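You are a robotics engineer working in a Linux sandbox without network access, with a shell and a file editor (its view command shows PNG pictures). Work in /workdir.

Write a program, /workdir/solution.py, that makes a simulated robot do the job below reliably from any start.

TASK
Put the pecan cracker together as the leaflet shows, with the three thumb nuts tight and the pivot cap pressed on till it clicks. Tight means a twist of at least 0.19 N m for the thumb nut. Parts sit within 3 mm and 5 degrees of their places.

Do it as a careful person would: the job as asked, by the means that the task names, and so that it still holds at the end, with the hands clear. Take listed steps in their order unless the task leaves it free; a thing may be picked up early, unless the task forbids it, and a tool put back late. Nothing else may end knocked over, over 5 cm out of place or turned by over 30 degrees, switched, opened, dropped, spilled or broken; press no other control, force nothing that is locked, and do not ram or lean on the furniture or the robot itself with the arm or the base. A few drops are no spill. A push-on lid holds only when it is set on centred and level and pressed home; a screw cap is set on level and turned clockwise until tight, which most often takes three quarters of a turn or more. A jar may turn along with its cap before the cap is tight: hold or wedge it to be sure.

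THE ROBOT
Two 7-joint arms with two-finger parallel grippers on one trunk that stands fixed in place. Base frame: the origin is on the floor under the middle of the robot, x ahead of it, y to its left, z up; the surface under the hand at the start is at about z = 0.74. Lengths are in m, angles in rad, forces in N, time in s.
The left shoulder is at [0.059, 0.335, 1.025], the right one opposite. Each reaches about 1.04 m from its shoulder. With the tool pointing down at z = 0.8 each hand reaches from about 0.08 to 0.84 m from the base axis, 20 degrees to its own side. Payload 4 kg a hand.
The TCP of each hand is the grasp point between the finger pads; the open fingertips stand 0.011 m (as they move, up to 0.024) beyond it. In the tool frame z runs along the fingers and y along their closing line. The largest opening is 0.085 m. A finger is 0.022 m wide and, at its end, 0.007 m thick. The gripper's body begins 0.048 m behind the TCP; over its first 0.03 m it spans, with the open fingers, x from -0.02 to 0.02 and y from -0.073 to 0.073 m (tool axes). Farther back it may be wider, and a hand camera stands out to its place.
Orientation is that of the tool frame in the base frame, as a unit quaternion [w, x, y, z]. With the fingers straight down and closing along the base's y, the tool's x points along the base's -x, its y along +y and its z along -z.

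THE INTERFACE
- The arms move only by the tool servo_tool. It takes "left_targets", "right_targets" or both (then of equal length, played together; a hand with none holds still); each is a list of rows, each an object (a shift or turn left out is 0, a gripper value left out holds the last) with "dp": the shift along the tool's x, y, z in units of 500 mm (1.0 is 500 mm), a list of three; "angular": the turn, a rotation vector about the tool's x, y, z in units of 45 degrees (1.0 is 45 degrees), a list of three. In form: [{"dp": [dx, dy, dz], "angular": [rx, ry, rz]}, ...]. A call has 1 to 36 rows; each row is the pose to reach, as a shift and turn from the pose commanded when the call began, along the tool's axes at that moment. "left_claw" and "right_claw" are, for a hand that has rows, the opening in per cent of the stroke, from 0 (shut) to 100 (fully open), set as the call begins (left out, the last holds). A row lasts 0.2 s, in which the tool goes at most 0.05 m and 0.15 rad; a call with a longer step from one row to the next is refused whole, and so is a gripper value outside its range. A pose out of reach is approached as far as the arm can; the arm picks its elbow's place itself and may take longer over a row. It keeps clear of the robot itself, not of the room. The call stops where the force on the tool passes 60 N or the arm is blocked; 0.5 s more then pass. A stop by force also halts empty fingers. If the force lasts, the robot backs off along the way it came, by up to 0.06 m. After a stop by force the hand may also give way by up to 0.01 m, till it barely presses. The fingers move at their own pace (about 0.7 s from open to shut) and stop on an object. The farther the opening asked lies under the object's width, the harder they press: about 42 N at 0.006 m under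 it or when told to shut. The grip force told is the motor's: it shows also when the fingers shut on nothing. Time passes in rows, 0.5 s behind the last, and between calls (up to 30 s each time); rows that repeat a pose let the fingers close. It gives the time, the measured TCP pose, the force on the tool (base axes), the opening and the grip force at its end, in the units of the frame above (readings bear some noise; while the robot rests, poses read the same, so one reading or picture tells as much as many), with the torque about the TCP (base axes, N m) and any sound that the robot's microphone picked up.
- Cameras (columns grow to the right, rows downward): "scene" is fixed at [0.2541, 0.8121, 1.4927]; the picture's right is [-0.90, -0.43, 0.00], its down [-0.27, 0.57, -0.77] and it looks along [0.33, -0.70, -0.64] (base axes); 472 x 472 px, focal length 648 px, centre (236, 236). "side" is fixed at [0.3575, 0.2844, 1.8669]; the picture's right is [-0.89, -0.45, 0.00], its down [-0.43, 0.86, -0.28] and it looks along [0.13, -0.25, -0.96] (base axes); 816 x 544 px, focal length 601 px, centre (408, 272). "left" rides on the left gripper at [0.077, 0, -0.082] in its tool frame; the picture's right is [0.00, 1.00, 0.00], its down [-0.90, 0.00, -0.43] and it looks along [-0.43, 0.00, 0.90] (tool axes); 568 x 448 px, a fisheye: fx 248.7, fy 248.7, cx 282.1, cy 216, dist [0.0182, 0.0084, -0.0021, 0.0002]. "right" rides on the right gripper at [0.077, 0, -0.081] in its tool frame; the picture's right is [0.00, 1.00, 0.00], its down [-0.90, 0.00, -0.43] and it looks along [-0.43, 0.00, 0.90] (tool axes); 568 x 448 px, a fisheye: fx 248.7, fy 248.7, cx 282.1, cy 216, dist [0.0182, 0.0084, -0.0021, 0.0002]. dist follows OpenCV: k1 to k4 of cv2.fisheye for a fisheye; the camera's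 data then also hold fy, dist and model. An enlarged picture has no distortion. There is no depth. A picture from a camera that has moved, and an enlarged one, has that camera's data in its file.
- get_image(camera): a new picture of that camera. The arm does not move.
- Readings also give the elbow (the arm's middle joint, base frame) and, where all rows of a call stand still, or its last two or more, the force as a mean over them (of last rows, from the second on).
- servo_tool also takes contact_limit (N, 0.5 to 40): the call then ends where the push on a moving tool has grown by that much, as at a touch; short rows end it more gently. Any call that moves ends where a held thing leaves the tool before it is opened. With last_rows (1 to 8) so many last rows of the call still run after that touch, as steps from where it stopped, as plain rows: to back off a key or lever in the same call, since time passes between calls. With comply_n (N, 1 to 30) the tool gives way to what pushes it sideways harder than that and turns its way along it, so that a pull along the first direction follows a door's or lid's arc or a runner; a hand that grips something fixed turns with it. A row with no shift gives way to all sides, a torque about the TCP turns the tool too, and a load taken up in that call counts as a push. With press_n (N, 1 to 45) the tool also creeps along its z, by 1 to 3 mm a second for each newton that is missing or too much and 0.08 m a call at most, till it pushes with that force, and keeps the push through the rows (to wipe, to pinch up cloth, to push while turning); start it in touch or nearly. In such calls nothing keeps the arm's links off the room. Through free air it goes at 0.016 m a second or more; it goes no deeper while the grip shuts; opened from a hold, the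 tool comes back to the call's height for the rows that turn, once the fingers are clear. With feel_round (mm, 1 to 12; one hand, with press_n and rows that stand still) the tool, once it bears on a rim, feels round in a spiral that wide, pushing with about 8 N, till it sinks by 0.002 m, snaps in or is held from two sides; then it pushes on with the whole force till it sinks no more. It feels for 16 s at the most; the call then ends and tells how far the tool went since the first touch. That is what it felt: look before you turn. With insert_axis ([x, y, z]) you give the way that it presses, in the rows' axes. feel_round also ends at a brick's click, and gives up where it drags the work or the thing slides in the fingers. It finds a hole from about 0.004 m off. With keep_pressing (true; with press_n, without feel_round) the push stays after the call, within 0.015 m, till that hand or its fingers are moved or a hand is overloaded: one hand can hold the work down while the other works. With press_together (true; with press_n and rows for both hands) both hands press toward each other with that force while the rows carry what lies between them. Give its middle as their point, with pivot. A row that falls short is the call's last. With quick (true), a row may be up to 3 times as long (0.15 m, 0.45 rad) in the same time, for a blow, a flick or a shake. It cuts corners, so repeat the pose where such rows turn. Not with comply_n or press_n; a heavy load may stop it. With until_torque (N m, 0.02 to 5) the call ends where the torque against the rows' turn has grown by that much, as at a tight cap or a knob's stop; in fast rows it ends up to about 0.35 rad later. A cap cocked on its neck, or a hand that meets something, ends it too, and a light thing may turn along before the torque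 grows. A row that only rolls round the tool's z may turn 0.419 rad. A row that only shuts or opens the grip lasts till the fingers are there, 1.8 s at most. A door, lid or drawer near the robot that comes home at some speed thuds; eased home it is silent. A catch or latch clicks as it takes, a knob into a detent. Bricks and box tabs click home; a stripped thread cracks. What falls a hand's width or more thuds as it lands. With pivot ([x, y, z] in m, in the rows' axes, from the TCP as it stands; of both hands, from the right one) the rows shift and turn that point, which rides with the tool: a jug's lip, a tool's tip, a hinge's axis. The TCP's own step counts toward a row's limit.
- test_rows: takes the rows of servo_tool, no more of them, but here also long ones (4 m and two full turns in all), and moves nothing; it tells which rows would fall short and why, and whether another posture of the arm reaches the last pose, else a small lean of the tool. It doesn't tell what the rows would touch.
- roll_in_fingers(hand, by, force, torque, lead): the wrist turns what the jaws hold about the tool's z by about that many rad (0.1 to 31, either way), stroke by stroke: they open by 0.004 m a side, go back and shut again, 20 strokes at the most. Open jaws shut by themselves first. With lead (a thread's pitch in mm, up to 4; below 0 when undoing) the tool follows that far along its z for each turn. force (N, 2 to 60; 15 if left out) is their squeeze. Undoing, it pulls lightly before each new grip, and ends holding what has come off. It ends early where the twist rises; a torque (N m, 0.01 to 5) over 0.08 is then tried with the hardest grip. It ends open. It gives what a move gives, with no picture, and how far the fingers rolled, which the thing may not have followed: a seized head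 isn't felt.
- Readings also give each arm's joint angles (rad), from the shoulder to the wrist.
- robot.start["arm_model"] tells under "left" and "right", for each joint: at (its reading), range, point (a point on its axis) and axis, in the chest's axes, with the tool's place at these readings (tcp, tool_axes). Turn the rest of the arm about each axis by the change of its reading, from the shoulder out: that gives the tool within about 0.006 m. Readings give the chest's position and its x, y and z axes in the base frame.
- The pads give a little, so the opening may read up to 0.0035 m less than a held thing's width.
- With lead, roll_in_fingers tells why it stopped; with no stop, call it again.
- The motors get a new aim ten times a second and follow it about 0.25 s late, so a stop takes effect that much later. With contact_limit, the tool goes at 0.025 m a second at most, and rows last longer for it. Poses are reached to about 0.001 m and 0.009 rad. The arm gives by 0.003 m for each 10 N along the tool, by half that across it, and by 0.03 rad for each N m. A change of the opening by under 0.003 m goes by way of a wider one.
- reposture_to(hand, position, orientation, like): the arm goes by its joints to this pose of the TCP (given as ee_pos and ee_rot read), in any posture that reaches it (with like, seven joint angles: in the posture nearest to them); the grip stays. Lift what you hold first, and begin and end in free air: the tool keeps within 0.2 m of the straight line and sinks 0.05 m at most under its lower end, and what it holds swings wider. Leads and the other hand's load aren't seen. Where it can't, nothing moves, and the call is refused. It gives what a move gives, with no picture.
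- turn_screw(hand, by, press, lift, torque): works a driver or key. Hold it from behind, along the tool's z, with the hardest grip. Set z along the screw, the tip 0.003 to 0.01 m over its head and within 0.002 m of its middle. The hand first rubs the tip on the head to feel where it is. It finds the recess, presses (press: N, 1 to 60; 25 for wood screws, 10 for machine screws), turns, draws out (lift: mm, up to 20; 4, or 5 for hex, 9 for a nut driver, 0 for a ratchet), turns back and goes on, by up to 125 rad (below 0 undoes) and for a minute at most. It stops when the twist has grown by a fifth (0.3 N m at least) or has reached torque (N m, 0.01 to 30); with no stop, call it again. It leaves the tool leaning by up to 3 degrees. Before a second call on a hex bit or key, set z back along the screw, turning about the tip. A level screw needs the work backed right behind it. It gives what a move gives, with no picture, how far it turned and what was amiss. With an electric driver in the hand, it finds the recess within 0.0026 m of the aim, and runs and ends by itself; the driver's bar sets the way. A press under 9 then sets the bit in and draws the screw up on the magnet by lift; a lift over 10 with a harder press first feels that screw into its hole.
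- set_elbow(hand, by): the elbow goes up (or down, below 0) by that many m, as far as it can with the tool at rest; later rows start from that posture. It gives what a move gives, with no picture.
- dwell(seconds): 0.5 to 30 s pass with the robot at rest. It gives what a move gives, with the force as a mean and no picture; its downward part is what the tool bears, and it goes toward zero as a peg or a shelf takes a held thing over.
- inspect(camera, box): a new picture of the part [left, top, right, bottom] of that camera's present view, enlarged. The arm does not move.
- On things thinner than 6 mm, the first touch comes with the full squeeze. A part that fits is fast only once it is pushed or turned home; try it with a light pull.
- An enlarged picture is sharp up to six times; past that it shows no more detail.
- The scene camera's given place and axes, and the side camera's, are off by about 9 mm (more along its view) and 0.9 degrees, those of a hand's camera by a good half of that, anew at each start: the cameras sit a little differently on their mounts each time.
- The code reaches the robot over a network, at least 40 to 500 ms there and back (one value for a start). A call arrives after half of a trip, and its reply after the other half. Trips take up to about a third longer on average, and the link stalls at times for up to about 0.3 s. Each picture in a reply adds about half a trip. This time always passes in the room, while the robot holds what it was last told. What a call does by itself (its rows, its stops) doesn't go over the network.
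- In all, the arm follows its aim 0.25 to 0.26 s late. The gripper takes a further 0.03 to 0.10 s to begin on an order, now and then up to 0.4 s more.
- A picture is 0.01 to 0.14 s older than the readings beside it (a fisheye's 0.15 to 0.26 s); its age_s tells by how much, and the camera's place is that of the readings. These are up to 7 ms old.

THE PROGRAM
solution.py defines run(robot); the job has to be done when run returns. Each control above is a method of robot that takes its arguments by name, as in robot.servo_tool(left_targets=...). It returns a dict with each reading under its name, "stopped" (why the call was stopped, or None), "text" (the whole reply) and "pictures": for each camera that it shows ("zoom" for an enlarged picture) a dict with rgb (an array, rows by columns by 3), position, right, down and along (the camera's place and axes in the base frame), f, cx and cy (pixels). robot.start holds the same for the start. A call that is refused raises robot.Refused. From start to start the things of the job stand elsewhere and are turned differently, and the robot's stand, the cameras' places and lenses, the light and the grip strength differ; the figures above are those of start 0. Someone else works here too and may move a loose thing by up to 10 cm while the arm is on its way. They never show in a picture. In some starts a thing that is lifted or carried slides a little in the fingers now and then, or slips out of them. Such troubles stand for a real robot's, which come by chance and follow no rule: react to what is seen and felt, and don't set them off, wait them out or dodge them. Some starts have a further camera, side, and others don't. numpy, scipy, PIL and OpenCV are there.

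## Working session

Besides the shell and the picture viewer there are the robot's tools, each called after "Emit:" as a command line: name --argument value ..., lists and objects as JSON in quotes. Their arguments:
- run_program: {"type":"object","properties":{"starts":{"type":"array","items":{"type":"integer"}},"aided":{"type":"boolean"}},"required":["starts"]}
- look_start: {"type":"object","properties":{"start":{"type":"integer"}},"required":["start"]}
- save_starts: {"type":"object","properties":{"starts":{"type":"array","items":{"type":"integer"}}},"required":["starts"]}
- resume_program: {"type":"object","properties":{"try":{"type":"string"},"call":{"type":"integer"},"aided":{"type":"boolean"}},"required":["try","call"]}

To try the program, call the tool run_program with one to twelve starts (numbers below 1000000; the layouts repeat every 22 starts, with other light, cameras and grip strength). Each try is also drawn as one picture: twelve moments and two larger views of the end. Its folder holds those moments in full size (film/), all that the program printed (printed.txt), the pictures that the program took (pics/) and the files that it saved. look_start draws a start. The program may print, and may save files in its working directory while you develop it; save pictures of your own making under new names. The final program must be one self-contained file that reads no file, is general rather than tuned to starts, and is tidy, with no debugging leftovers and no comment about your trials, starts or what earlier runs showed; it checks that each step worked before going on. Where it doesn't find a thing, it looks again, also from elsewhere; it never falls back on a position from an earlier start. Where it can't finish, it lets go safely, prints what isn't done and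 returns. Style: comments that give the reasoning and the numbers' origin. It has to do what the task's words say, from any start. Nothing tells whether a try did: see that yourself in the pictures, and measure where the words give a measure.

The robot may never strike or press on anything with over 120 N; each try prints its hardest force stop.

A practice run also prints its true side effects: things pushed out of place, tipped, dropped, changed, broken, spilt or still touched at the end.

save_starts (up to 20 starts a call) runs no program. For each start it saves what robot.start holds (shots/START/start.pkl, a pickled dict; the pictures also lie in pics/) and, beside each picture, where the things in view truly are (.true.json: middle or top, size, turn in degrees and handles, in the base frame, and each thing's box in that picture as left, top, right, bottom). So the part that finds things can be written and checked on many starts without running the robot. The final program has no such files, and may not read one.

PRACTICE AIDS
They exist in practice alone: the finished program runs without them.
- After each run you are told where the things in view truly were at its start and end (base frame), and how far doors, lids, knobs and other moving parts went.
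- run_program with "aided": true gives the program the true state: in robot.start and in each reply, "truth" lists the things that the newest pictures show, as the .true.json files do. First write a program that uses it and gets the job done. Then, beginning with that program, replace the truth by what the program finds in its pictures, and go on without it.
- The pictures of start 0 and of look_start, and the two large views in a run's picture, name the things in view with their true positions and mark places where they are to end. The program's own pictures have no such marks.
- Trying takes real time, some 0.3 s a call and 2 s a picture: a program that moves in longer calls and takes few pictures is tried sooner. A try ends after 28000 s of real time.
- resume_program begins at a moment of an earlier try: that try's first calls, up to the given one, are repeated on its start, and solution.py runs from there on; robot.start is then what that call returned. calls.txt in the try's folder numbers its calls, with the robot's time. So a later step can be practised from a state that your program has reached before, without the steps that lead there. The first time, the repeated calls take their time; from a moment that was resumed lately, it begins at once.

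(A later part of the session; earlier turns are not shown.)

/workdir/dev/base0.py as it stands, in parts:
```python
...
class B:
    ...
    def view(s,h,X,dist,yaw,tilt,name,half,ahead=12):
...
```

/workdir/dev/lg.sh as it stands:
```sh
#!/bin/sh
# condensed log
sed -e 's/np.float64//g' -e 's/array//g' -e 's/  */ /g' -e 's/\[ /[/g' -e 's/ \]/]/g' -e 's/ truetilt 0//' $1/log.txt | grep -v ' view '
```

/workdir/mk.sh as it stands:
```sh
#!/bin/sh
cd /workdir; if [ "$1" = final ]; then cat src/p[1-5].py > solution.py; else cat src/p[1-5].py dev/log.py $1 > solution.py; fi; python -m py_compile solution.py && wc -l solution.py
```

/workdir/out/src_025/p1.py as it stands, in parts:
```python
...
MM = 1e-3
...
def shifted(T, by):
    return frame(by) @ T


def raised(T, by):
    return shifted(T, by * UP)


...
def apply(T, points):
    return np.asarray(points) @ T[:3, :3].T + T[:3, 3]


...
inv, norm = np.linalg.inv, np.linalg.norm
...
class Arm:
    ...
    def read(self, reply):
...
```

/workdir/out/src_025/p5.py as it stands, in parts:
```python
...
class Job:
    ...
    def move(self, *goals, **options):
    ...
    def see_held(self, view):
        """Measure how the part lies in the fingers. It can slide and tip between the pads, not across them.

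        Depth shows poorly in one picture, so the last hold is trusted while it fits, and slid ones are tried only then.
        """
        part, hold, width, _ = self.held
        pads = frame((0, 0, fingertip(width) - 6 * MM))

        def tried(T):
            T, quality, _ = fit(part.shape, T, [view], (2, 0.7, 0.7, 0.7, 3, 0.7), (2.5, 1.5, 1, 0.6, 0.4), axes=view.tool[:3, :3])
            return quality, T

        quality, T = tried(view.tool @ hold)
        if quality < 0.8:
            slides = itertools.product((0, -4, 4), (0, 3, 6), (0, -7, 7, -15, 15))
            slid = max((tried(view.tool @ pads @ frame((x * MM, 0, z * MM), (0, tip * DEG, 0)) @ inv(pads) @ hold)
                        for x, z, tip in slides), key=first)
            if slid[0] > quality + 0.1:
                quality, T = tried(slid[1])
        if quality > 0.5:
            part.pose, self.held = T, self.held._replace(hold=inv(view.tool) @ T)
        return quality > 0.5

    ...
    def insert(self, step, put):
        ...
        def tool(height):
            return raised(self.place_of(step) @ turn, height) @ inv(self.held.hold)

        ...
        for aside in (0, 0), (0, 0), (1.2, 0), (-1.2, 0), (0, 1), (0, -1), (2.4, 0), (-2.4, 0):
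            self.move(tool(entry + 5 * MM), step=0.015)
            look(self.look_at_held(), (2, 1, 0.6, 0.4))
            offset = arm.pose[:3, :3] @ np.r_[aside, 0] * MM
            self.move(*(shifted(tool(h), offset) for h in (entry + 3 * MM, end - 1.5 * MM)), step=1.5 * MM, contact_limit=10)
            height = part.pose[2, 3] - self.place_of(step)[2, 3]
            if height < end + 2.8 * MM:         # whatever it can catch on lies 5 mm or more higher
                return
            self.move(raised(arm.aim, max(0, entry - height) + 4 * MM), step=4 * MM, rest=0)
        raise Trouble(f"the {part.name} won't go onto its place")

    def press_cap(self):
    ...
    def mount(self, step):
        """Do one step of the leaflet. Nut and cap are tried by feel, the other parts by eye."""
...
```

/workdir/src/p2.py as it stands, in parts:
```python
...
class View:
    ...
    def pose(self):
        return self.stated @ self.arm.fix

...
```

```bash
cd /workdir && python - <<'EOF'
def sub(p,old,new):
    s=open(p).read(); assert s.count(old)==1,(old,s.count(old)); open(p,'w').write(s.replace(old,new))
sub('src/p5.py','''        quality, T = tried(view.tool @ hold)
        if quality < 0.8:''','''        quality, T = tried(view.tool @ hold)
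        # A slide down the pads looks like a shift along the tool's x, and is the likelier past a grip's usual 1.2 mm.
        middle, forth = apply(T, part.shape.middle), view.tool[:3, 0]
        excess, sight = (middle - apply(view.tool @ hold, part.shape.middle)) @ forth - 1.2 * MM, middle - view.pose[:3, 3]
        if excess > 0:
            quality, T = tried(shifted(T, -sight * excess / (sight @ forth)))
        if quality < 0.8:''')
sub('src/p5.py','''                return
            self.move(raised(arm.aim, max(0, entry - height) + 4 * MM), step=4 * MM, rest=0)
''','''                return
            if 1.5 * MM < height - entry < 8 * MM:      # caught where nothing stands: it's farther along the line of sight
                sight = part.middle - apply(arm.pose, arm.mount[:3, 3])
                self.held = self.held._replace(hold=inv(arm.pose) @ shifted(part.pose, sight * (entry - height) / sight[2]))
            self.move(raised(arm.aim, max(0, entry - height) + 4 * MM), step=4 * MM, rest=0)
''')
EOF
cd dev; (OMP_NUM_THREADS=1 python t5.py $(seq 110 120) > ../out/a.txt & OMP_NUM_THREADS=1 python t5.py $(seq 121 131) > ../out/b.txt; wait); cat ../out/a.txt ../out/b.txt | cut -c1-260; ls ../runs/*/survey.pkl | head -30
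```

```text
110 raw [np.float64(0.77), np.float64(0.63), np.float64(0.65), np.float64(0.79)] [-1. -6. -1.] leaf 0.65 lev 0.92 tra 0.70 bar 0.97 kee 0.93 ram 0.83 anv 0.86 gua 0.84 nut 0.90 nut 0.94 nut 0.86 cap 0.92 t=59
111 raw [np.float64(0.63), np.float64(0.43), np.float64(0.9), np.float64(0.92), np.float64(0.58), np.float64(0.41)] [ 3. -0. -0.] leaf 0.72 lev 0.78 tra 0.71 BAD[1000. 1000. 1000.   57.] bar 0.93 kee 0.89 ram 0.77 anv 0.81 gua 0.93 nut 0.91 nut 0.88 nut 0.92 c
112 raw [np.float64(0.61), np.float64(0.58), np.float64(0.83), np.float64(0.8), np.float64(0.64)] [ 0.  2. -0.] leaf 0.69 lev 0.78 tra 0.84 bar 0.78 kee 0.92 ram 0.73 anv 0.70 gua 0.96 nut 0.91 nut 0.90 nut 0.89 cap 0.81 t=41
113 raw [np.float64(0.86), np.float64(0.88), np.float64(0.85), np.float64(0.89)] [-2. -1. -0.] leaf 0.72 lev 0.89 tra 0.71 bar 0.88 kee 0.87 ram 0.75 anv 0.86 gua 0.99 nut 0.96 nut 0.95 nut 0.93 cap 0.88 t=43
114 raw [np.float64(0.46), np.float64(0.75), np.float64(0.77), np.float64(0.7), np.float64(0.67), np.float64(0.85)] [ 1. -4. -0.] leaf 0.73 lev 0.87 tra 0.74 bar 0.91 kee 0.89 ram 0.63 anv 0.75 gua 0.99 nut 0.94 nut 0.97 nut 0.92 cap 0.84 t=53
115 raw [np.float64(0.47), np.float64(0.62), np.float64(0.54), np.float64(0.72), np.float64(0.46), np.float64(0.54)] [ 9. -4. -0.] leaf 0.68 lev 0.82 tra 0.92 bar 0.75 kee 0.94 ram 0.90 anv 0.77 gua 0.97 nut 0.91 nut 0.93 nut 0.83 cap 0.83 t=58
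116 raw [np.float64(0.92), np.float64(0.75), np.float64(0.57)] [6. 3. 0.] leaf 0.69 lev 0.82 tra 0.74 bar 0.92 kee 0.95 ram 0.78 anv 0.88 gua 0.99 nut 0.89 nut 0.92 nut 0.87 cap 0.91 t=38
117 raw [np.float64(0.51), np.float64(0.6), np.float64(0.9), np.float64(0.85), np.float64(0.83), np.float64(0.72)] [-6. -1. -0.] leaf 0.57 lev 0.56 BAD[-6.  2.  0.  2.] tra 0.61 BAD[-1. -6. -1.  2.] bar 0.72 kee 0.87 ram 0.86 anv 0.80 gua 0.96 nut 0.95 nut 0.6
118 raw [np.float64(0.76), np.float64(0.67), np.float64(0.69), np.float64(0.48)] [-6.  7. -0.] leaf 0.80 lev 0.83 tra 0.77 bar 0.86 BAD[ -0.  -1.  -0. 180.] kee 0.92 ram 0.78 anv 0.86 gua 0.96 nut 0.92 nut 0.93 nut 0.87 cap 0.88 t=31
119 raw [np.float64(0.85), np.float64(0.88), np.float64(0.9)] [-4.  4.  0.] leaf 0.73 lev 0.76 tra 0.65 bar 0.81 kee 0.91 ram 0.71 anv 0.82 gua 0.98 nut 0.87 nut 0.81 nut 0.78 cap 0.76 t=35
120 raw [np.float64(0.92), np.float64(0.83), np.float64(0.72), np.float64(0.74)] [ 2.  2. -0.] leaf 0.80 lev 0.83 tra 0.82 bar 0.87 kee 0.91 ram 0.81 anv 0.83 gua 0.93 nut 0.91 nut 0.95 nut 0.86 cap 0.88 t=33
121 raw [np.float64(0.87), np.float64(0.87), np.float64(0.86)] [ 2. -7.  0.] leaf 0.65 lev 0.79 tra 0.62 bar 0.82 kee 0.84 ram 0.79 anv 0.78 gua 0.92 nut 0.85 nut 0.82 nut 0.76 cap 0.87 t=57
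122 raw [np.float64(0.51), np.float64(0.51), np.float64(0.63)] [ 0. -1. -0.] leaf 0.71 lev 0.80 tra 0.77 bar 0.86 kee 0.82 ram 0.70 anv 0.84 gua 0.90 nut 0.90 nut 0.89 nut 0.83 cap 0.79 t=60
123 raw [np.float64(0.78), np.float64(0.48), np.float64(0.93), np.float64(0.88)] [-2. -6. -1.] leaf 0.72 lev 0.85 tra 0.80 bar 0.72 kee 0.85 ram 0.84 anv 0.62 gua 0.95 nut 0.94 nut 0.79 nut 0.75 cap 0.81 t=35
124 raw [np.float64(0.89), np.float64(0.51), np.float64(0.41), np.float64(0.64)] [ 3. -1.  0.] leaf 0.80 lev 0.88 tra 0.82 bar 0.88 kee 0.96 ram 0.86 anv 0.84 gua 0.99 nut 0.94 nut 0.94 nut 0.86 cap 0.89 t=29
125 raw [np.float64(0.53), np.float64(0.52), np.float64(0.53), np.float64(0.54)] [ 6. -5.  0.] leaf 0.73 lev 0.85 tra 0.74 bar 0.74 kee 0.83 ram 0.84 anv 0.81 gua 0.94 nut 0.84 nut 0.66 nut 0.57 cap 0.66 t=45
126 raw [np.float64(0.94), np.float64(0.91)] [ 5.  1. -0.] leaf 0.80 lev 0.82 tra 0.76 BAD[ 1. -4. -0.  0.] bar 0.88 kee 0.90 ram 0.81 anv 0.68 gua 0.96 nut 0.94 nut 0.93 nut 0.95 cap 0.96 t=47
127 raw [np.float64(0.93), np.float64(0.81)] [ 1.  7. -0.] leaf 0.74 lev 0.85 tra 0.69 bar 0.77 kee 0.95 ram 0.65 anv 0.76 gua 0.99 nut 0.94 nut 0.98 nut 0.69 cap 0.56 t=47
128 raw [np.float64(0.7), np.float64(0.78)] [ 4.  1. -0.] leaf 0.68 lev 0.72 tra 0.71 bar 0.78 kee 0.77 ram 0.67 anv 0.75 gua 0.99 nut 0.91 nut 0.89 nut 0.83 cap 0.85 t=34
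129 raw [np.float64(0.86), np.float64(0.65), np.float64(0.62)] [ 3. -3. -0.] leaf 0.79 lev 0.87 tra 0.87 bar 0.88 kee 0.93 ram 0.67 anv 0.80 gua 0.98 nut 0.96 nut 0.94 nut 0.91 cap 0.83 t=24
130 raw [np.float64(0.82), np.float64(0.59), np.float64(0.82)] [-5. -4. -0.] leaf 0.54 lev 0.69 tra 0.57 bar 0.60 kee 0.87 ram 0.75 anv 0.76 gua 0.97 nut 0.91 nut 0.82 nut 0.59 cap 0.60 t=31
131 raw [np.float64(0.87), np.float64(0.89)] [-2.  2. -0.] leaf 0.74 lev 0.91 tra 0.73 bar 0.93 kee 0.94 ram 0.89 anv 0.78 gua 0.99 nut 0.86 nut 0.89 nut 0.95 cap 0.80 t=27
../runs/014_start16/survey.pkl
../runs/014_start5/survey.pkl
../runs/015_start110/survey.pkl
../runs/015_start111/survey.pkl
../runs/015_start112/survey.pkl
../runs/015_start113/survey.pkl
../runs/015_start114/survey.pkl
../runs/015_start115/survey.pkl
../runs/015_start116/survey.pkl
../runs/015_start117/survey.pkl
../runs/015_start118/survey.pkl
../runs/015_start119/survey.pkl
../runs/015_start120/survey.pkl
../runs/016_start121/survey.pkl
../runs/016_start122/survey.pkl
../runs/016_start123/survey.pkl
../runs/016_start124/survey.pkl
../runs/016_start125/survey.pkl
../runs/016_start126/survey.pkl
../runs/016_start127/survey.pkl
../runs/016_start128/survey.pkl
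../runs/016_start129/survey.pkl
../runs/016_start130/survey.pkl
../runs/016_start131/survey.pkl
```

```bash
cd /workdir && ./mk.sh
```

```text
1510 solution.py
```

Emit:
run_program --starts '[309,311,312,314,315,317,318,319,320,321,322,323]' --aided true

```text
start 309: the program ran to its end; ended at 1216 s after 418 calls; force stops 0; side effects: none; picture: runs/026_start309/film.png
truly, at the start (base frame, m): cracker bed middle [0.699, 0.019, 0.769], turned -85.0 degrees; anvil block middle [0.574, 0.277, 0.753], turned -167.0 degrees; ram middle [0.893, 0.379, 0.76], turned 128.0 degrees; keeper plate middle [0.637, 0.37, 0.745], turned 144.0 degrees; cracker lever middle [0.753, -0.239, 0.76], turned -83.0 degrees; connecting bar middle [0.476, -0.115, 0.745], turned -118.0 degrees; shell guard middle [0.786, 0.304, 0.76], turned 94.0 degrees; thumb nut middle [0.592, -0.091, 0.747], turned -50.0 degrees; thumb nut middle [0.45, -0.295, 0.747], turned 175.0 degrees; thumb nut middle [0.74, -0.387, 0.747], turned 137.0 degrees; pivot cap middle [0.66, -0.319, 0.748], turned 56.0 degrees; parts tray middle [0.55, -0.29, 0.745], turned -90.0 degrees
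truly, at the end (base frame, m): cracker bed middle [0.699, 0.019, 0.769], turned -85.0 degrees; anvil block middle [0.702, 0.127, 0.767], turned -85.0 degrees; ram middle [0.711, 0.029, 0.774], turned -85.0 degrees; keeper plate middle [0.711, 0.031, 0.78], turned 94.0 degrees; cracker lever middle [0.707, -0.136, 0.774], turned -85.0 degrees; connecting bar middle [0.716, -0.033, 0.779], turned -86.0 degrees; shell guard middle [0.706, 0.08, 0.774], turned -85.0 degrees; thumb nut middle [0.702, 0.133, 0.787], turned -160.0 degrees; thumb nut middle [0.682, 0.028, 0.792], turned -57.0 degrees; thumb nut middle [0.738, 0.033, 0.792], turned -148.0 degrees; pivot cap middle [0.688, -0.066, 0.783], turned 170.0 degrees; parts tray middle [0.55, -0.29, 0.745], turned -90.0 degrees
The cracker is assembled.

start 311: the program ran to its end; ended at 1234 s after 371 calls; force stops 0; side effects: none; picture: runs/026_start311/film.png
truly, at the start (base frame, m): cracker bed middle [0.648, 0.07, 0.769], turned -87.0 degrees; anvil block middle [0.458, 0.072, 0.753], turned 89.0 degrees; ram middle [0.554, 0.358, 0.76], turned 103.0 degrees; keeper plate middle [0.719, 0.333, 0.745], turned -137.0 degrees; cracker lever middle [0.765, -0.015, 0.76], turned -89.0 degrees; connecting bar middle [0.498, -0.08, 0.745], turned 93.0 degrees; shell guard middle [0.506, 0.174, 0.76], turned 142.0 degrees; thumb nut middle [0.677, -0.162, 0.747], turned -45.0 degrees; thumb nut middle [0.745, -0.348, 0.747], turned 72.0 degrees; thumb nut middle [0.859, -0.215, 0.747], turned -10.0 degrees; pivot cap middle [0.407, -0.042, 0.748], turned -63.0 degrees; parts tray middle [0.55, -0.29, 0.745], turned -90.0 degrees
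truly, at the end (base frame, m): cracker bed middle [0.648, 0.07, 0.769], turned -87.0 degrees; anvil block middle [0.653, 0.177, 0.767], turned -87.0 degrees; ram middle [0.659, 0.08, 0.774], turned -88.0 degrees; keeper plate middle [0.658, 0.081, 0.78], turned 93.0 degrees; cracker lever middle [0.652, -0.085, 0.774], turned -86.0 degrees; connecting bar middle [0.662, 0.018, 0.779], turned -86.0 degrees; shell guard middle [0.655, 0.13, 0.774], turned -87.0 degrees; thumb nut middle [0.653, 0.184, 0.787], turned -60.0 degrees; thumb nut middle [0.631, 0.08, 0.792], turned 116.0 degrees; thumb nut middle [0.687, 0.083, 0.792], turned 42.0 degrees; pivot cap middle [0.634, -0.014, 0.783], turned 29.0 degrees; parts tray middle [0.55, -0.29, 0.745], turned -90.0 degrees
The cracker is assembled.

start 312: the program ran to its end; ended at 1545 s after 473 calls; force stops 0; side effects: none; picture: runs/026_start312/film.png
truly, at the start (base frame, m): cracker bed middle [0.66, 0.02, 0.769], turned -90.0 degrees; anvil block middle [0.488, 0.23, 0.753], turned -27.0 degrees; ram middle [0.668, 0.299, 0.76], turned 70.0 degrees; keeper plate middle [0.897, 0.319, 0.745], turned 74.0 degrees; cracker lever middle [0.729, -0.227, 0.76], turned -92.0 degrees; connecting bar middle [0.444, -0.26, 0.745], turned 107.0 degrees; shell guard middle [0.425, 0.124, 0.76], turned 84.0 degrees; thumb nut middle [0.763, -0.022, 0.747], turned -41.0 degrees; thumb nut middle [0.555, -0.025, 0.747], turned 49.0 degrees; thumb nut middle [0.587, -0.465, 0.747], turned -5.0 degrees; pivot cap middle [0.648, -0.315, 0.748], turned -78.0 degrees; parts tray middle [0.55, -0.29, 0.745], turned -90.0 degrees
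truly, at the end (base frame, m): cracker bed middle [0.66, 0.02, 0.769], turned -90.0 degrees; anvil block middle [0.672, 0.127, 0.767], turned -90.0 degrees; ram middle [0.673, 0.028, 0.774], turned -90.0 degrees; keeper plate middle [0.671, 0.029, 0.78], turned -90.0 degrees; cracker lever middle [0.656, -0.136, 0.774], turned -90.0 degrees; connecting bar middle [0.673, -0.034, 0.779], turned -90.0 degrees; shell guard middle [0.673, 0.081, 0.774], turned -90.0 degrees; thumb nut middle [0.672, 0.133, 0.787], turned -97.0 degrees; thumb nut middle [0.7, 0.03, 0.792], turned -52.0 degrees; thumb nut middle [0.644, 0.03, 0.792], turned -163.0 degrees; pivot cap middle [0.642, -0.064, 0.783], turned -106.0 degrees; parts tray middle [0.55, -0.29, 0.745], turned -90.0 degrees
Trouble: the keeper slipped out of the fingers.
Trouble: the cap slipped out of the fingers.
Trouble: the bar isn't where it was.
The cracker is assembled.

start 314: the program ran to its end; ended at 1322 s after 413 calls; force stops 0; side effects: none; picture: runs/026_start314/film.png
truly, at the start (base frame, m): cracker bed middle [0.629, -0.005, 0.769], turned 10.0 degrees; anvil block middle [0.515, 0.276, 0.753], turned -2.0 degrees; ram middle [0.574, 0.143, 0.76], turned 44.0 degrees; keeper plate middle [0.628, 0.4, 0.745], turned 149.0 degrees; cracker lever middle [0.744, -0.341, 0.76], turned -118.0 degrees; connecting bar middle [0.581, -0.486, 0.745], turned -55.0 degrees; shell guard middle [0.68, 0.211, 0.76], turned 151.0 degrees; thumb nut middle [0.564, -0.301, 0.751], turned -29.0 degrees; thumb nut middle [0.751, -0.191, 0.747], turned -88.0 degrees; thumb nut middle [0.436, -0.296, 0.747], turned -41.0 degrees; pivot cap middle [0.34, -0.137, 0.748], turned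 71.0 degrees; parts tray middle [0.555, -0.242, 0.745], turned -84.0 degrees
truly, at the end (base frame, m): cracker bed middle [0.629, -0.005, 0.769], turned 10.0 degrees; anvil block middle [0.522, -0.011, 0.767], turned 10.0 degrees; ram middle [0.618, 0.006, 0.774], turned 10.0 degrees; keeper plate middle [0.618, 0.005, 0.78], turned -170.0 degrees; cracker lever middle [0.782, 0.018, 0.776], turned 11.0 degrees; connecting bar middle [0.679, 0.017, 0.779], turned 9.0 degrees; shell guard middle [0.568, -0.004, 0.774], turned 10.0 degrees; thumb nut middle [0.515, -0.012, 0.787], turned -30.0 degrees; thumb nut middle [0.612, 0.033, 0.792], turned 164.0 degrees; thumb nut middle [0.622, -0.022, 0.792], turned 68.0 degrees; pivot cap middle [0.715, -0.008, 0.783], turned -143.0 degrees; parts tray middle [0.555, -0.242, 0.745], turned -84.0 degrees
Trouble: the ram slipped out of the fingers.
Trouble: the lever has slid too far in the fingers.
Trouble: the lever slipped out of the fingers.
The cracker is assembled.

start 315: the program ran to its end; ended at 1638 s after 500 calls; force stops 0; side effects: none; picture: runs/026_start315/film.png
truly, at the start (base frame, m): cracker bed middle [0.668, 0.083, 0.769], turned 9.0 degrees; anvil block middle [0.551, 0.264, 0.753], turned -139.0 degrees; ram middle [0.456, 0.275, 0.76], turned -142.0 degrees; keeper plate middle [0.842, 0.373, 0.745], turned 134.0 degrees; cracker lever middle [0.791, -0.162, 0.76], turned -90.0 degrees; connecting bar middle [0.415, 0.069, 0.745], turned -101.0 degrees; shell guard middle [0.749, 0.291, 0.76], turned 15.0 degrees; thumb nut middle [0.482, 0.09, 0.747], turned -16.0 degrees; thumb nut middle [0.659, -0.197, 0.747], turned -97.0 degrees; thumb nut middle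 [0.688, -0.275, 0.747], turned 33.0 degrees; pivot cap middle [0.649, -0.115, 0.748], turned 147.0 degrees; parts tray middle [0.55, -0.19, 0.745], turned -90.0 degrees
truly, at the end (base frame, m): cracker bed middle [0.668, 0.083, 0.769], turned 9.0 degrees; anvil block middle [0.56, 0.079, 0.767], turned 9.0 degrees; ram middle [0.658, 0.093, 0.774], turned 9.0 degrees; keeper plate middle [0.657, 0.093, 0.78], turned 9.0 degrees; cracker lever middle [0.371, -0.002, 0.76], turned -47.0 degrees; connecting bar middle [0.415, 0.069, 0.745], turned -101.0 degrees; shell guard middle [0.749, 0.291, 0.76], turned 15.0 degrees; thumb nut middle [0.555, 0.077, 0.787], turned 43.0 degrees; thumb nut middle [0.652, 0.121, 0.792], turned 56.0 degrees; thumb nut middle [0.661, 0.066, 0.792], turned -179.0 degrees; pivot cap middle [0.649, -0.115, 0.748], turned 147.0 degrees
Trouble: the lever has slid too far in the fingers.
Trouble: the lever has slid too far in the fingers.
Trouble: the lever isn't where it was.
Trouble: the lever has slid too far in the fingers.
Trouble: the lever has slid too far in the fingers.
Trouble: the lever has slid too far in the fingers.
Trouble: the lever has slid too far in the fingers.
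Trouble: the lever has slid too far in the fingers.
Not done: lever, cap, bar, guard.

start 317: the program ran to its end; ended at 1389 s after 469 calls; force stops 0; side effects: none; picture: runs/026_start317/film.png
truly, at the start (base frame, m): cracker bed middle [0.532, 0.185, 0.769], turned 0.0 degrees; anvil block middle [0.644, 0.318, 0.753], turned 141.0 degrees; ram middle [0.749, 0.107, 0.76], turned 77.0 degrees; keeper plate middle [0.84, 0.397, 0.745], turned 176.0 degrees; cracker lever middle [0.763, -0.084, 0.76], turned -72.0 degrees; connecting bar middle [0.655, 0.022, 0.745], turned 109.0 degrees; shell guard middle [0.492, 0.348, 0.76], turned 102.0 degrees; thumb nut middle [0.729, -0.22, 0.747], turned 73.0 degrees; thumb nut middle [0.664, -0.091, 0.747], turned 138.0 degrees; thumb nut middle [0.409, -0.185, 0.747], turned 153.0 degrees; pivot cap middle [0.665, -0.29, 0.748], turned -30.0 degrees; parts tray middle [0.55, -0.19, 0.745], turned -90.0 degrees
truly, at the end (base frame, m): cracker bed middle [0.532, 0.185, 0.769], turned 0.0 degrees; anvil block middle [0.426, 0.196, 0.767], turned 0.0 degrees; ram middle [0.525, 0.196, 0.774], turned 0.0 degrees; keeper plate middle [0.523, 0.196, 0.78], turned -180.0 degrees; cracker lever middle [0.687, 0.18, 0.774], turned 0.0 degrees; connecting bar middle [0.586, 0.196, 0.779], turned 1.0 degrees; shell guard middle [0.472, 0.196, 0.774], turned -180.0 degrees; thumb nut middle [0.522, 0.169, 0.792], turned 142.0 degrees; thumb nut middle [0.419, 0.196, 0.787], turned 146.0 degrees; thumb nut middle [0.522, 0.225, 0.792], turned -49.0 degrees; pivot cap middle [0.616, 0.167, 0.783], turned 149.0 degrees
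Trouble: the keeper slipped out of the fingers.
Trouble: the lever slipped out of the fingers.
Trouble: the bar slipped out of the fingers.
The cracker is assembled.

start 318: the program ran to its end; ended at 1078 s after 377 calls; force stops 0; side effects: none; picture: runs/026_start318/film.png
truly, at the start (base frame, m): cracker bed middle [0.656, 0.129, 0.769], turned -88.0 degrees; anvil block middle [0.701, 0.537, 0.753], turned -44.0 degrees; ram middle [0.486, 0.131, 0.76], turned 63.0 degrees; keeper plate middle [0.923, 0.367, 0.745], turned 146.0 degrees; cracker lever middle [0.734, -0.189, 0.76], turned 1.0 degrees; connecting bar middle [0.389, -0.206, 0.745], turned 92.0 degrees; shell guard middle [0.777, 0.117, 0.76], turned -52.0 degrees; thumb nut middle [0.698, -0.104, 0.747], turned -12.0 degrees; thumb nut middle [0.545, 0.018, 0.747], turned 4.0 degrees; thumb nut middle [0.568, -0.219, 0.751], turned -174.0 degrees; pivot cap middle [0.423, 0.011, 0.748], turned -88.0 degrees; parts tray middle [0.559, -0.216, 0.745], turned -97.0 degrees; leaflet middle [0.928, 0.084, 0.873], turned -91.0 degrees
truly, at the end (base frame, m): cracker bed middle [0.656, 0.129, 0.769], turned -88.0 degrees; anvil block middle [0.664, 0.237, 0.767], turned -88.0 degrees; ram middle [0.668, 0.138, 0.774], turned -87.0 degrees; keeper plate middle [0.668, 0.139, 0.78], turned 92.0 degrees; cracker lever middle [0.658, -0.026, 0.774], turned -87.0 degrees; connecting bar middle [0.671, 0.076, 0.779], turned -88.0 degrees; shell guard middle [0.666, 0.189, 0.774], turned 92.0 degrees; thumb nut middle [0.695, 0.14, 0.792], turned -80.0 degrees; thumb nut middle [0.663, 0.242, 0.787], turned -146.0 degrees; thumb nut middle [0.639, 0.138, 0.792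], turned -126.0 degrees; pivot cap middle [0.641, 0.044, 0.783], turned -74.0 degrees; parts tray middle [0.559, -0.216, 0.745], turned -97.0 degrees
The cracker is assembled.

start 319: the program ran to its end; ended at 1255 s after 371 calls; force stops 0; side effects: none; picture: runs/026_start319/film.png
truly, at the start (base frame, m): cracker bed middle [0.66, 0.02, 0.769], turned -90.0 degrees; anvil block middle [0.465, 0.104, 0.753], turned -100.0 degrees; ram middle [0.68, 0.263, 0.76], turned 82.0 degrees; keeper plate middle [0.781, 0.132, 0.745], turned 92.0 degrees; cracker lever middle [0.785, -0.315, 0.76], turned -94.0 degrees; connecting bar middle [0.773, -0.177, 0.745], turned -132.0 degrees; shell guard middle [0.55, 0.144, 0.76], turned 28.0 degrees; thumb nut middle [0.505, -0.064, 0.747], turned -19.0 degrees; thumb nut middle [0.708, -0.292, 0.747], turned 62.0 degrees; thumb nut middle [0.643, -0.339, 0.747], turned -175.0 degrees; pivot cap middle [0.451, -0.119, 0.748], turned 83.0 degrees; parts tray middle [0.55, -0.29, 0.745], turned -90.0 degrees
truly, at the end (base frame, m): cracker bed middle [0.66, 0.02, 0.769], turned -90.0 degrees; anvil block middle [0.672, 0.128, 0.767], turned -90.0 degrees; ram middle [0.672, 0.028, 0.774], turned -90.0 degrees; keeper plate middle [0.673, 0.03, 0.78], turned -90.0 degrees; cracker lever middle [0.655, -0.135, 0.774], turned -90.0 degrees; connecting bar middle [0.672, -0.034, 0.779], turned -90.0 degrees; shell guard middle [0.673, 0.081, 0.774], turned -90.0 degrees; thumb nut middle [0.672, 0.133, 0.787], turned -155.0 degrees; thumb nut middle [0.7, 0.03, 0.792], turned -169.0 degrees; thumb nut middle [0.644, 0.03, 0.792], turned 12.0 degrees; pivot cap middle [0.642, -0.064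, 0.783], turned 174.0 degrees; parts tray middle [0.55, -0.29, 0.745], turned -90.0 degrees
Trouble: the fingers didn't close on the bar.
The cracker is assembled.

start 320: the program ran to its end; ended at 1284 s after 453 calls; force stops 0; side effects: none; picture: runs/026_start320/film.png
truly, at the start (base frame, m): cracker bed middle [0.539, 0.159, 0.769], turned 180.0 degrees; anvil block middle [0.768, 0.324, 0.753], turned -1.0 degrees; ram middle [0.639, 0.3, 0.76], turned -96.0 degrees; keeper plate middle [0.758, 0.137, 0.745], turned 104.0 degrees; cracker lever middle [0.721, -0.103, 0.76], turned -32.0 degrees; connecting bar middle [0.492, -0.039, 0.745], turned -147.0 degrees; shell guard middle [0.581, 0.05, 0.76], turned -172.0 degrees; thumb nut middle [0.836, -0.39, 0.747], turned 135.0 degrees; thumb nut middle [0.472, -0.138, 0.747], turned -39.0 degrees; thumb nut middle [0.571, -0.143, 0.747], turned -19.0 degrees; pivot cap middle [0.779, -0.308, 0.748], turned -24.0 degrees; parts tray middle [0.6, -0.29, 0.745], turned -90.0 degrees
truly, at the end (base frame, m): cracker bed middle [0.539, 0.159, 0.769], turned 180.0 degrees; anvil block middle [0.645, 0.146, 0.767], turned 180.0 degrees; ram middle [0.547, 0.148, 0.774], turned 180.0 degrees; keeper plate middle [0.549, 0.147, 0.78], turned 0.0 degrees; cracker lever middle [0.384, 0.165, 0.774], turned 180.0 degrees; connecting bar middle [0.485, 0.148, 0.779], turned 180.0 degrees; shell guard middle [0.598, 0.147, 0.774], turned 180.0 degrees; thumb nut middle [0.549, 0.175, 0.792], turned 148.0 degrees; thumb nut middle [0.549, 0.119, 0.792], turned 55.0 degrees; thumb nut middle [0.652, 0.147, 0.787], turned 158.0 degrees; pivot cap middle [0.455, 0.178, 0.783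], turned 82.0 degrees; parts tray middle [0.6, -0.29, 0.745], turned -90.0 degrees
Trouble: the anvil slipped out of the fingers.
Trouble: the fingers didn't close on the nut.
The cracker is assembled.

start 321: the program ran to its end; ended at 1457 s after 471 calls; force stops 0; side effects: none; picture: runs/026_start321/film.png
truly, at the start (base frame, m): cracker bed middle [0.502, 0.176, 0.769], turned -9.0 degrees; anvil block middle [0.534, -0.044, 0.753], turned 8.0 degrees; ram middle [0.664, 0.398, 0.76], turned -124.0 degrees; keeper plate middle [0.882, 0.335, 0.745], turned -100.0 degrees; cracker lever middle [0.916, -0.347, 0.76], turned -91.0 degrees; connecting bar middle [0.658, -0.122, 0.745], turned 135.0 degrees; shell guard middle [0.756, 0.204, 0.76], turned -5.0 degrees; thumb nut middle [0.436, -0.23, 0.751], turned 30.0 degrees; thumb nut middle [0.746, -0.455, 0.747], turned -74.0 degrees; thumb nut middle [0.688, -0.334, 0.747], turned -141.0 degrees; pivot cap middle [0.491, -0.245, 0.752], turned -26.0 degrees; parts tray middle [0.452, -0.192, 0.745], turned -70.0 degrees
truly, at the end (base frame, m): cracker bed middle [0.502, 0.176, 0.769], turned -9.0 degrees; anvil block middle [0.398, 0.205, 0.767], turned -9.0 degrees; ram middle [0.497, 0.189, 0.774], turned -9.0 degrees; keeper plate middle [0.494, 0.19, 0.78], turned 171.0 degrees; cracker lever middle [0.655, 0.144, 0.774], turned -11.0 degrees; connecting bar middle [0.559, 0.179, 0.779], turned -9.0 degrees; shell guard middle [0.445, 0.198, 0.774], turned -9.0 degrees; thumb nut middle [0.392, 0.206, 0.787], turned -47.0 degrees; thumb nut middle [0.489, 0.162, 0.792], turned -21.0 degrees; thumb nut middle [0.498, 0.217, 0.792], turned 130.0 degrees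; pivot cap middle [0.582, 0.144, 0.783], turned -16.0 degrees; parts tray middle [0.452, -0.193, 0.745], turned -70.0 degrees
Trouble: the nut slipped out of the fingers.
Trouble: the ram slipped out of the fingers.
Trouble: the bar slipped out of the fingers.
The cracker is assembled.

start 322: the program ran to its end; ended at 1213 s after 389 calls; force stops 0; side effects: none; picture: runs/026_start322/film.png
truly, at the start (base frame, m): cracker bed middle [0.565, 0.075, 0.769], turned -177.0 degrees; anvil block middle [0.565, 0.512, 0.753], turned -158.0 degrees; ram middle [0.755, 0.098, 0.76], turned -67.0 degrees; keeper plate middle [0.869, 0.44, 0.745], turned 176.0 degrees; cracker lever middle [0.757, -0.195, 0.76], turned -80.0 degrees; connecting bar middle [0.654, -0.155, 0.745], turned -85.0 degrees; shell guard middle [0.704, 0.233, 0.76], turned 23.0 degrees; thumb nut middle [0.619, 0.273, 0.747], turned 3.0 degrees; thumb nut middle [0.635, 0.209, 0.747], turned 4.0 degrees; thumb nut middle [0.371, 0.049, 0.747], turned -46.0 degrees; pivot cap middle [0.436, -0.199, 0.752], turned 83.0 degrees; parts tray middle [0.469, -0.162, 0.745], turned -87.0 degrees
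truly, at the end (base frame, m): cracker bed middle [0.566, 0.075, 0.769], turned -177.0 degrees; anvil block middle [0.674, 0.069, 0.767], turned -177.0 degrees; ram middle [0.575, 0.063, 0.774], turned -177.0 degrees; keeper plate middle [0.577, 0.064, 0.78], turned -177.0 degrees; cracker lever middle [0.41, 0.072, 0.774], turned -177.0 degrees; connecting bar middle [0.513, 0.06, 0.779], turned -177.0 degrees; shell guard middle [0.626, 0.067, 0.774], turned 3.0 degrees; thumb nut middle [0.575, 0.092, 0.792], turned 120.0 degrees; thumb nut middle [0.679, 0.069, 0.787], turned -149.0 degrees; thumb nut middle [0.578, 0.036, 0.792], turned 55.0 degrees; pivot cap middle [0.481, 0.088, 0.783], turned 148.0 degrees; parts tray middle [0.469, -0.162, 0.745], turned -87.0 degrees
Trouble: neither hand can get at the ram.
The cracker is assembled.

start 323: the program ran to its end; ended at 1307 s after 461 calls; force stops 0; side effects: none; picture: runs/026_start323/film.png
truly, at the start (base frame, m): cracker bed middle [0.518, 0.205, 0.769], turned 164.0 degrees; anvil block middle [0.652, 0.456, 0.753], turned -39.0 degrees; ram middle [0.663, 0.36, 0.76], turned -166.0 degrees; keeper plate middle [0.742, 0.54, 0.745], turned -51.0 degrees; cracker lever middle [0.441, 0.008, 0.76], turned -155.0 degrees; connecting bar middle [0.432, -0.125, 0.745], turned -171.0 degrees; shell guard middle [0.78, 0.265, 0.76], turned -14.0 degrees; thumb nut middle [0.716, -0.088, 0.751], turned -164.0 degrees; thumb nut middle [0.511, -0.398, 0.747], turned 14.0 degrees; thumb nut middle [0.801, -0.187, 0.747], turned -64.0 degrees; pivot cap middle [0.587, -0.219, 0.748], turned 16.0 degrees; parts tray middle [0.673, -0.073, 0.745], turned -57.0 degrees
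truly, at the end (base frame, m): cracker bed middle [0.518, 0.205, 0.769], turned 164.0 degrees; anvil block middle [0.618, 0.163, 0.767], turned 164.0 degrees; ram middle [0.524, 0.191, 0.774], turned 163.0 degrees; keeper plate middle [0.525, 0.191, 0.78], turned -16.0 degrees; cracker lever middle [0.37, 0.253, 0.774], turned 164.0 degrees; connecting bar middle [0.464, 0.208, 0.779], turned 164.0 degrees; shell guard middle [0.573, 0.177, 0.774], turned -16.0 degrees; thumb nut middle [0.623, 0.162, 0.787], turned 158.0 degrees; thumb nut middle [0.532, 0.217, 0.792], turned -165.0 degrees; thumb nut middle [0.516, 0.163, 0.792], turned -2.0 degrees; pivot cap middle [0.442, 0.245, 0.783], turned 80.0 degrees
The cracker is assembled.
```

```bash
cd /workdir; python dev/sum.py 026 | cut -c1-700; dev/lg.sh runs/026_start315 | awk '/MOUNT lever/{f=1} f' | grep -v " find \|SURVEY" | cut -c1-230 | head -48
```

```text
309(L1) |anv l0/0 i |nut l0/0 i w27 w21 w26 |ram l0/46> l0/8 ^ i |kee l1/4 i |nut r0/12 i w28 |nut r0/4 i w28 w21 w24 |lev r0/0 i |cap r0/0 i <snap> |bar r0/8 i |gua l1/4> l0/0 i END1652 G29
311(L3) |anv l0/0 i |nut r0/0> l0/0 i w37 |ram l0/0 i |kee l1/0 i |nut r0/22> l0/0 ^ i w30 |nut r0/4 i w28 w35 |lev l0/22> r0/0 ^ i |cap r0/0 i <snap> |bar l0/0 i |gua l0/0 i END1689 G40
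312(L4) |anv l0/0 i i |nut l0/17 i i w43 |ram l0/0 i SHOVE i |kee l0/28> !!795[keeper slipped out of fingers] S |kee l0/28> l1/0 ^ i i |nut l0/0 i w38 |nut r0/0 i w35 |lev r0/0 i |cap r0/0 !!1580[cap slipped out of fingers] S |cap r2/65> l2/0> ^ r2/65> r0/0 ^ i <snap> |bar r0/0 !!1841[bar isn't where it was] S |bar r0/0 i |gua l0/0 i i i END2031 G40
314(L6) |anv l0/0 i |nut r0/0 i w31 |ram l0/0 !!643[ram slipped out of fingers] S |ram l0/0 i |kee l1/0 i |nut r0/0 i w33 |nut r0/0 i w30 |lev r0/0> r0/8 i !!1447[lever has slid too far in fingers] S |lev r0/8 !!1527[lever slipped out of fingers] S |lev r0/8 i |cap r0/4 i <snap> |bar r0/0 i |gua l0/0 i END1821 G34
315(L7) |anv l0/0 i |nut l0/0 i w39 |ram l0/0 i |kee l0/17> l1/0 i |nut r0/8 i w29 |nut r0/4 i w34 |lev r0/28> l0/12 !!1374[lever has slid too far in fingers] S ^ |lev l0/12 !!1478[lever has slid too far in fingers] S ^ |lev l0/12 !!1586[lever isn't where it was] S |lev l0/12 !!1687[lever has slid too far in fingers] S |lev l0/12 !!1805[lever has slid too far in fingers] S ^ |lev l0/12 !!1923[lever has slid too far in fingers] S ^ |lev l0/12 !!2043[lever has slid too far in fingers] S ^ |lev l0/12 !!2150[lever has slid too far in fingers] ^ END2180 G39
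317(L9) |anv l0/0 i |nut r0/0 i i w04 w36 |ram l2/4> l0/0 i |kee l1/17> !!787[keeper slipped out of fingers] S ^ |kee l1/0 i i i i |nut l0/0 i w33 |nut r0/0 i w41 |lev l0/17> l0/0 !!1482[lever slipped out of fingers] S |lev l0/0 i |cap r0/8 i <snap> |bar l0/0 !!1696[bar slipped out of fingers] S |bar l0/0 i SHOVE i |gua l0/0 i END1880 G42
318(L10) |anv l0/0 i |nut l0/0 i w04 w35 |ram l0/0 i |kee l1/40> l1/0 i i i i |nut l0/12 i w29 |nut r0/8 i w27 w31 |lev r0/0 i |cap l0/0 i <snap> |bar l0/0 i |gua l0/8 i END1494 G26
319(L11) |anv l0/0 i |nut l0/0 i w29 |ram l0/0 i |kee l0/8> l1/0 i i |nut r0/8 i w35 |nut r0/0 i w29 |lev r0/4 i |cap r0/0 i <snap> |bar r0/4 !!1445[fingers didn't close on bar] S |bar r0/0 i |gua l0/0 i i i END1659 G28
320(L12) |anv l0/0> l0/4 !!384[anvil slipped out of fingers] S |anv l0/0 i |nut l0/0 i w26 w27 w26 |ram l0/0 i SHOVE i |kee l1/4 i |nut r0/0 !!1008[fingers didn't close on nut] S |nut l0/0 i w32 |nut r0/12 i w14 w24 w27 w27 |lev r0/0 i |cap r0/4 i <snap> |bar l0/0 i |gua l0/0 i END1836 G22
321(L13) |anv l0/0 i |nut r0/0 !!381[nut slipped out of fingers] S |nut l2/0> r2/65> l0/0 ^ i w30 |ram l0/0 !!822[ram slipped out of fingers] S |ram l3/65> l0/0 ^ i |kee l0/22> l1/0 ^ i |nut r0/0 i i w28 |nut r0/0 i w32 |lev r2/34> l0/0 i |cap r0/0 i <snap> |bar r0/4 !!1741[bar slipped out of fingers] S |bar l0/0 i |gua l0/0 i END1895 G26
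322(L14) |anv l0/0 i i |nut l0/0 i w28 |ram !!633[neither hand can get at ram] S |ram l0/12> l0/0 i |kee l1/22> l1/0 ^ i i i i |nut l0/0 i i w28 |nut l0/0 i w35 |lev r0/0 i |cap r1/0 i <snap> |bar r0/0 i SHOVE i |gua l0/0 i END1649 G40
323(L15) |anv l0/0 i |nut r0/0> l0/0 i w23 w21 w20 w23 |ram l0/0 i |kee l1/0 i |nut r0/8 i i i i w26 w23 w24 |nut r0/4 i w20 w21 w23 w25 |lev l0/0 i |cap r0/0 i <snap> |bar l0/0 i SHOVE i |gua l0/4 i END1762 G25
1306 MOUNT lever call 269
1310 PLAN lever right grip 0 tilt 28 cost 6.5 staged
1316 play l 29 t=923 goal [400. 450. 1080.] off [1.4 0.7 0.8] 0.2 open 33.2 G0 F [0.3 0.4 -0.2] M [0.04 -0.02 0.01] q567 0.0 1.4 2.8 
1319 play r 20 t=929 goal [778.9 -123.5 829.1] off [-0.19 -0.71 0.06] 0.3 open 85.4 G0 F [0.4 -0.2 -0.1] M [0. -0.03 0.] q567 0.3 1.4 1.4 
1321 fit#49 see_loose lever v [38] q 0.91 seen 0.41 moved [-1.48 0.43 -0.07] [0.05 -0.02 0.45] lean 0.1 err [-0.44 0.47 -0.16] yaw 0
1322 play r 2 t=930 goal [777.7 -123.1 809.1] off [0.94 -0.04 0.74] 0.2 open 29.6 G0 F [-0.4 -0.1 0.1] M [0.02 0. 0.] q567 0.3 1.4 1.4 
1325 play r 13 t=934 goal [777.7 -123.1 769.1] off [-0.06 -0.34 0.74] 0.2 open 29.6 G0 F [0.9 0.5 0.2] M [0.04 0.01 -0.01] q567 0.3 1.3 1.4 conta=8 
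1326 play r 3 t=935 goal [777.7 -123.1 769.2] off [0.02 -0.19 0.91] 0.2 open 12.1 G37 F [0.5 -0.1 0.8] M [0. 0.01 -0.05] q567 0.3 1.3 1.4 
1326 SET_DOWN call 275
1332 play r 23 t=941 goal [333.2 16.8 810.3] off [-0.03 -1.07 -0.26] 0.4 open 12.1 G38 F [0.5 0. -1.1] M [0.04 0.02 -0.03] q567 0.4 0.7 1.4 
1334 fit#50 see_held lever v [39] q 0.97 seen 0.24 moved [-0.14 -0.16 -0.57] [0.37 0.19 0.07] lean 0.4 err [-0.16 0.82 -0.76] yaw -0
1335 play r 1 t=942 goal [333.2 17.1 786.1] off [0.36 -0.29 0.25] 0.3 open 12.1 G37 F [-0.2 0.4 -0.1] M [0. 0. -0.03] q567 0.4 0.7 1.3 
1338 play r 13 t=946 goal [333.2 17.1 770.1] off [-0.14 0.11 0.15] 0.3 open 12.1 G38 F [0.6 1.1 -0.3] M [0.1 0.02 -0.01] q567 0.5 0.7 1.3 conta=5 
1339 play r 3 t=947 goal [333.2 17.1 770.1] off [0.07 -0.14 -0.68] 0.2 open 20.4 G0 F [0.1 -0.7 0.] M [-0.01 0.03 -0.01] q567 0.5 0.7 1.3 
1341 play r 4 t=948 goal [333.2 17.1 829.9] off [1.35 -0.33 0.37] 0.2 open 20.4 G0 F [0. 0.6 -0.1] M [-0.03 0. -0.02] q567 0.4 0.8 1.3 
1345 PLAN lever left grip 0 tilt 12 cost 5.5 direct
1350 play r 20 t=957 goal [400. -450. 1080.] off [0.6 0.6 -0.2] 0.2 open 20.4 G0 F [-0.3 -0.1 0.1] M [0. -0.02 -0.03] q567 0.5 1.5 2.2 
1354 play l 20 t=963 goal [326.7 22.9 828.6] off [-0.41 0.11 0.19] 0.2 open 85.6 G0 F [-0.3 -0.3 -0.5] M [-0.02 0.01 0.] q567 -0.3 0.3 0.2 
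1355 fit#51 see_loose lever v [40] q 0.91 seen 0.55 moved [0.79 -0.39 -0.24] [-0.02 0.01 0.14] lean 0.0 err [0.93 -0.1 -0.24] yaw -0
1357 play l 2 t=964 goal [327.5 22.5 808.4] off [-0.44 0.46 -0.37] 0.2 open 29.8 G0 F [-0.4 -0.1 -0.3] M [-0.04 0.02 0.02] q567 -0.3 0.3 0.2 
1359 play l 12 t=968 goal [327.5 22.5 768.4] off [-0.24 0.36 -0.67] 0.3 open 29.8 G0 F [0.3 -0.4 -0.3] M [0. -0.01 0.02] q567 -0.3 0.1 0.2 conta=8 
1360 play l 3 t=969 goal [327.5 22.7 768.2] off [-0.23 0.25 -0.48] 0.2 open 12.1 G38 F [-0.3 -0.6 -0.6] M [0.01 -0.02 -0.01] q567 -0.3 0.1 0.2 
1360 INSERT lever call 287
1367 play l 27 t=976 goal [776.6 81.3 839.9] off [-1.14 -0.34 -1.01] 0.3 open 12.1 G38 F [-4.6 0.1 0.8] M [0.02 -0.28 0.02] q567 -0.4 1.3 -0.4 
1369 fit#52 see_held lever v [41] q 0.84 seen 0.21 moved [-0.5 -0.19 -0.65] [0.63 -3.7 0.35] lean 4.0 err [1.54 -0.49 3.07] yaw 0 truetilt 5
1369 fit#53 see_bed bed v [41] q 0.93 seen 0.33 moved [1.04 -0.21 0.27] [-0.02 -0. -0.02] lean 0.0 err [0.28 -1.12 0.27] yaw 0
1371 play l 4 t=978 goal [780. 81.5 815.5] off [-1.69 -0.68 1.29] 0.5 open 12.1 G38 F [-7.6 1.8 3.7] M [0.11 -0.21 0.] q567 -0.5 1.4 -0.4 
1373 fit#54 see_held lever v [42] q 0.56 seen 0.15 moved [1.55 0.31 0.03] [0.2 -1.35 -0.06] lean 1.8 err [5.91 0.81 10.74] yaw 0 truetilt 14
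1373 fit#55 see_held lever v [42] q 0.61 seen 0.16 moved [0.55 0.03 -0.03] [0.27 -1.6 0.01] lean 3.4 err [6.38 0.89 10.31] yaw 0 truetilt 14
1374 fit#101 see_held lever v [42] q 0.82 seen 0.16 moved [-0.02 0.02 -0.06] [-0.02 -0. -0.03] lean 16.2 err [8.17 1.2 -2.56] yaw 0 truetilt 14
1374 fit#102 see_bed bed v [42] q 0.92 seen 0.33 moved [0.03 0.12 0.29] [0.02 0. -0.] lean 0.0 err [0.32 -1. 0.29] yaw 0
1374 TROUBLE the lever has slid too far in the fingers
1374 CLEAR_HAND call 291
1374 SET_DOWN call 291
1382 play l 23 t=986 goal [333.7 19.3 812.6] off [-0.18 -0.02 -0.31] 0.3 open 12.1 G38 F [0.5 -0.1 -0.7] M [0.02 -0.02 -0.02] q567 -0.3 0.9 0.2 
1384 fit#103 see_held lever v [43] q 0.84 seen 0.17 moved [0.13 -0.39 -0.26] [-0.28 -0.31 0.08] lean 0.4 err [-0.22 -0.4 1.62] yaw 1 truetilt 3
1385 play l 1 t=987 goal [333.7 19.5 787.6] off [0. -0.32 0.47] 0.2 open 12.1 G37 F [-0.2 -1.4 -1.5] M [0.02 0.03 -0.01] q567 -0.3 0.8 0.2 
1388 play l 13 t=990 goal [333.7 19.5 771.6] off [0.1 -0.32 0.77] 0.4 open 12.1 G38 F [0.2 0.5 0.7] M [-0.04 -0.07 0.03] q567 -0.3 0.8 0.2 conta=5 
1389 play l 3 t=992 goal [333.7 19.4 771.8] off [-0.12 0.06 -0.57] 0.3 open 20.5 G0 F [-0.1 -0.4 -0.6] M [0.02 -0.02 0.] q567 -0.3 0.8 0.3 
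1390 play l 4 t=993 goal [333.7 19.5 831.7] off [-0.2 0.54 0.22] 0.3 open 20.5 G0 F [0.6 0.1 0.2] M [-0.02 0.03 0.] q567 -0.2 0.9 0.2 
1391 play l 7 t=995 goal [333.7 19.5 950.] off [0.01 0.86 -0.5] 0.2 open 20.5 G0 F [-0.3 -1.2 -0.2] M [-0.03 0.02 -0.01] q567 -0.2 1.2 0.1 
1396 STRAIGHTEN left [1.11 0.45 0.39 1.64 -0.17 1.23 0.15] [0.33 0.02 0.95] [-0.41 0.12 -0.08 1.62 0.01 1.4 2.77] None
1397 play l 7 t=1006 goal [400. 450. 1080.] off [0.4 -0.7 -0.1] 0.4 open 20.5 G0 F [0.2 -0.7 0.2] M [-0.05 -0.01 0.] q567 0.0 1.4 2.8 
1400 play r 15 t=1010 goal [690. -290. 1080.] off [0.1 0.4 -0.1] 0.2 open 85.1 G0 F [-0.3 -0.3 -0.9] M [0.04 -0.02 -0.01] q567 0.9 1.6 2.7 
1404 play r 11 t=1013 goal [520. -290. 1080.] off [-0.6 -1.1 -0.6] 0.1 open 85.1 G0 F [-0.4 0. 0.8] M [0.02 0. 0.03] q567 0.7 2.0 2.5 
1408 play r 13 t=1016 goal [400. -450. 1080.] off [-0.2 0. -0.8] 0.2 open 85.1 G0 F [-0.1 0.4 -0.9] M [0.02 -0.02 0.] q567 0.5 1.5 2.3 
1410 play l 17 t=1021 goal [520. 60. 1080.] off [0.2 0. 1.9] 0.1 open 85.1 G0 F [0. -0.8 1.1] M [0. 0.01 0.01] q567 0.1 1.9 2.5 
1414 play l 10 t=1024 goal [660. 60. 1080.] off [-0.8 0.4 -0.1] 0.2 open 85.1 G0 F [-0.4 0.5 0.1] M [0. 0. -0.04] q567 0.3 1.6 2.6 
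```

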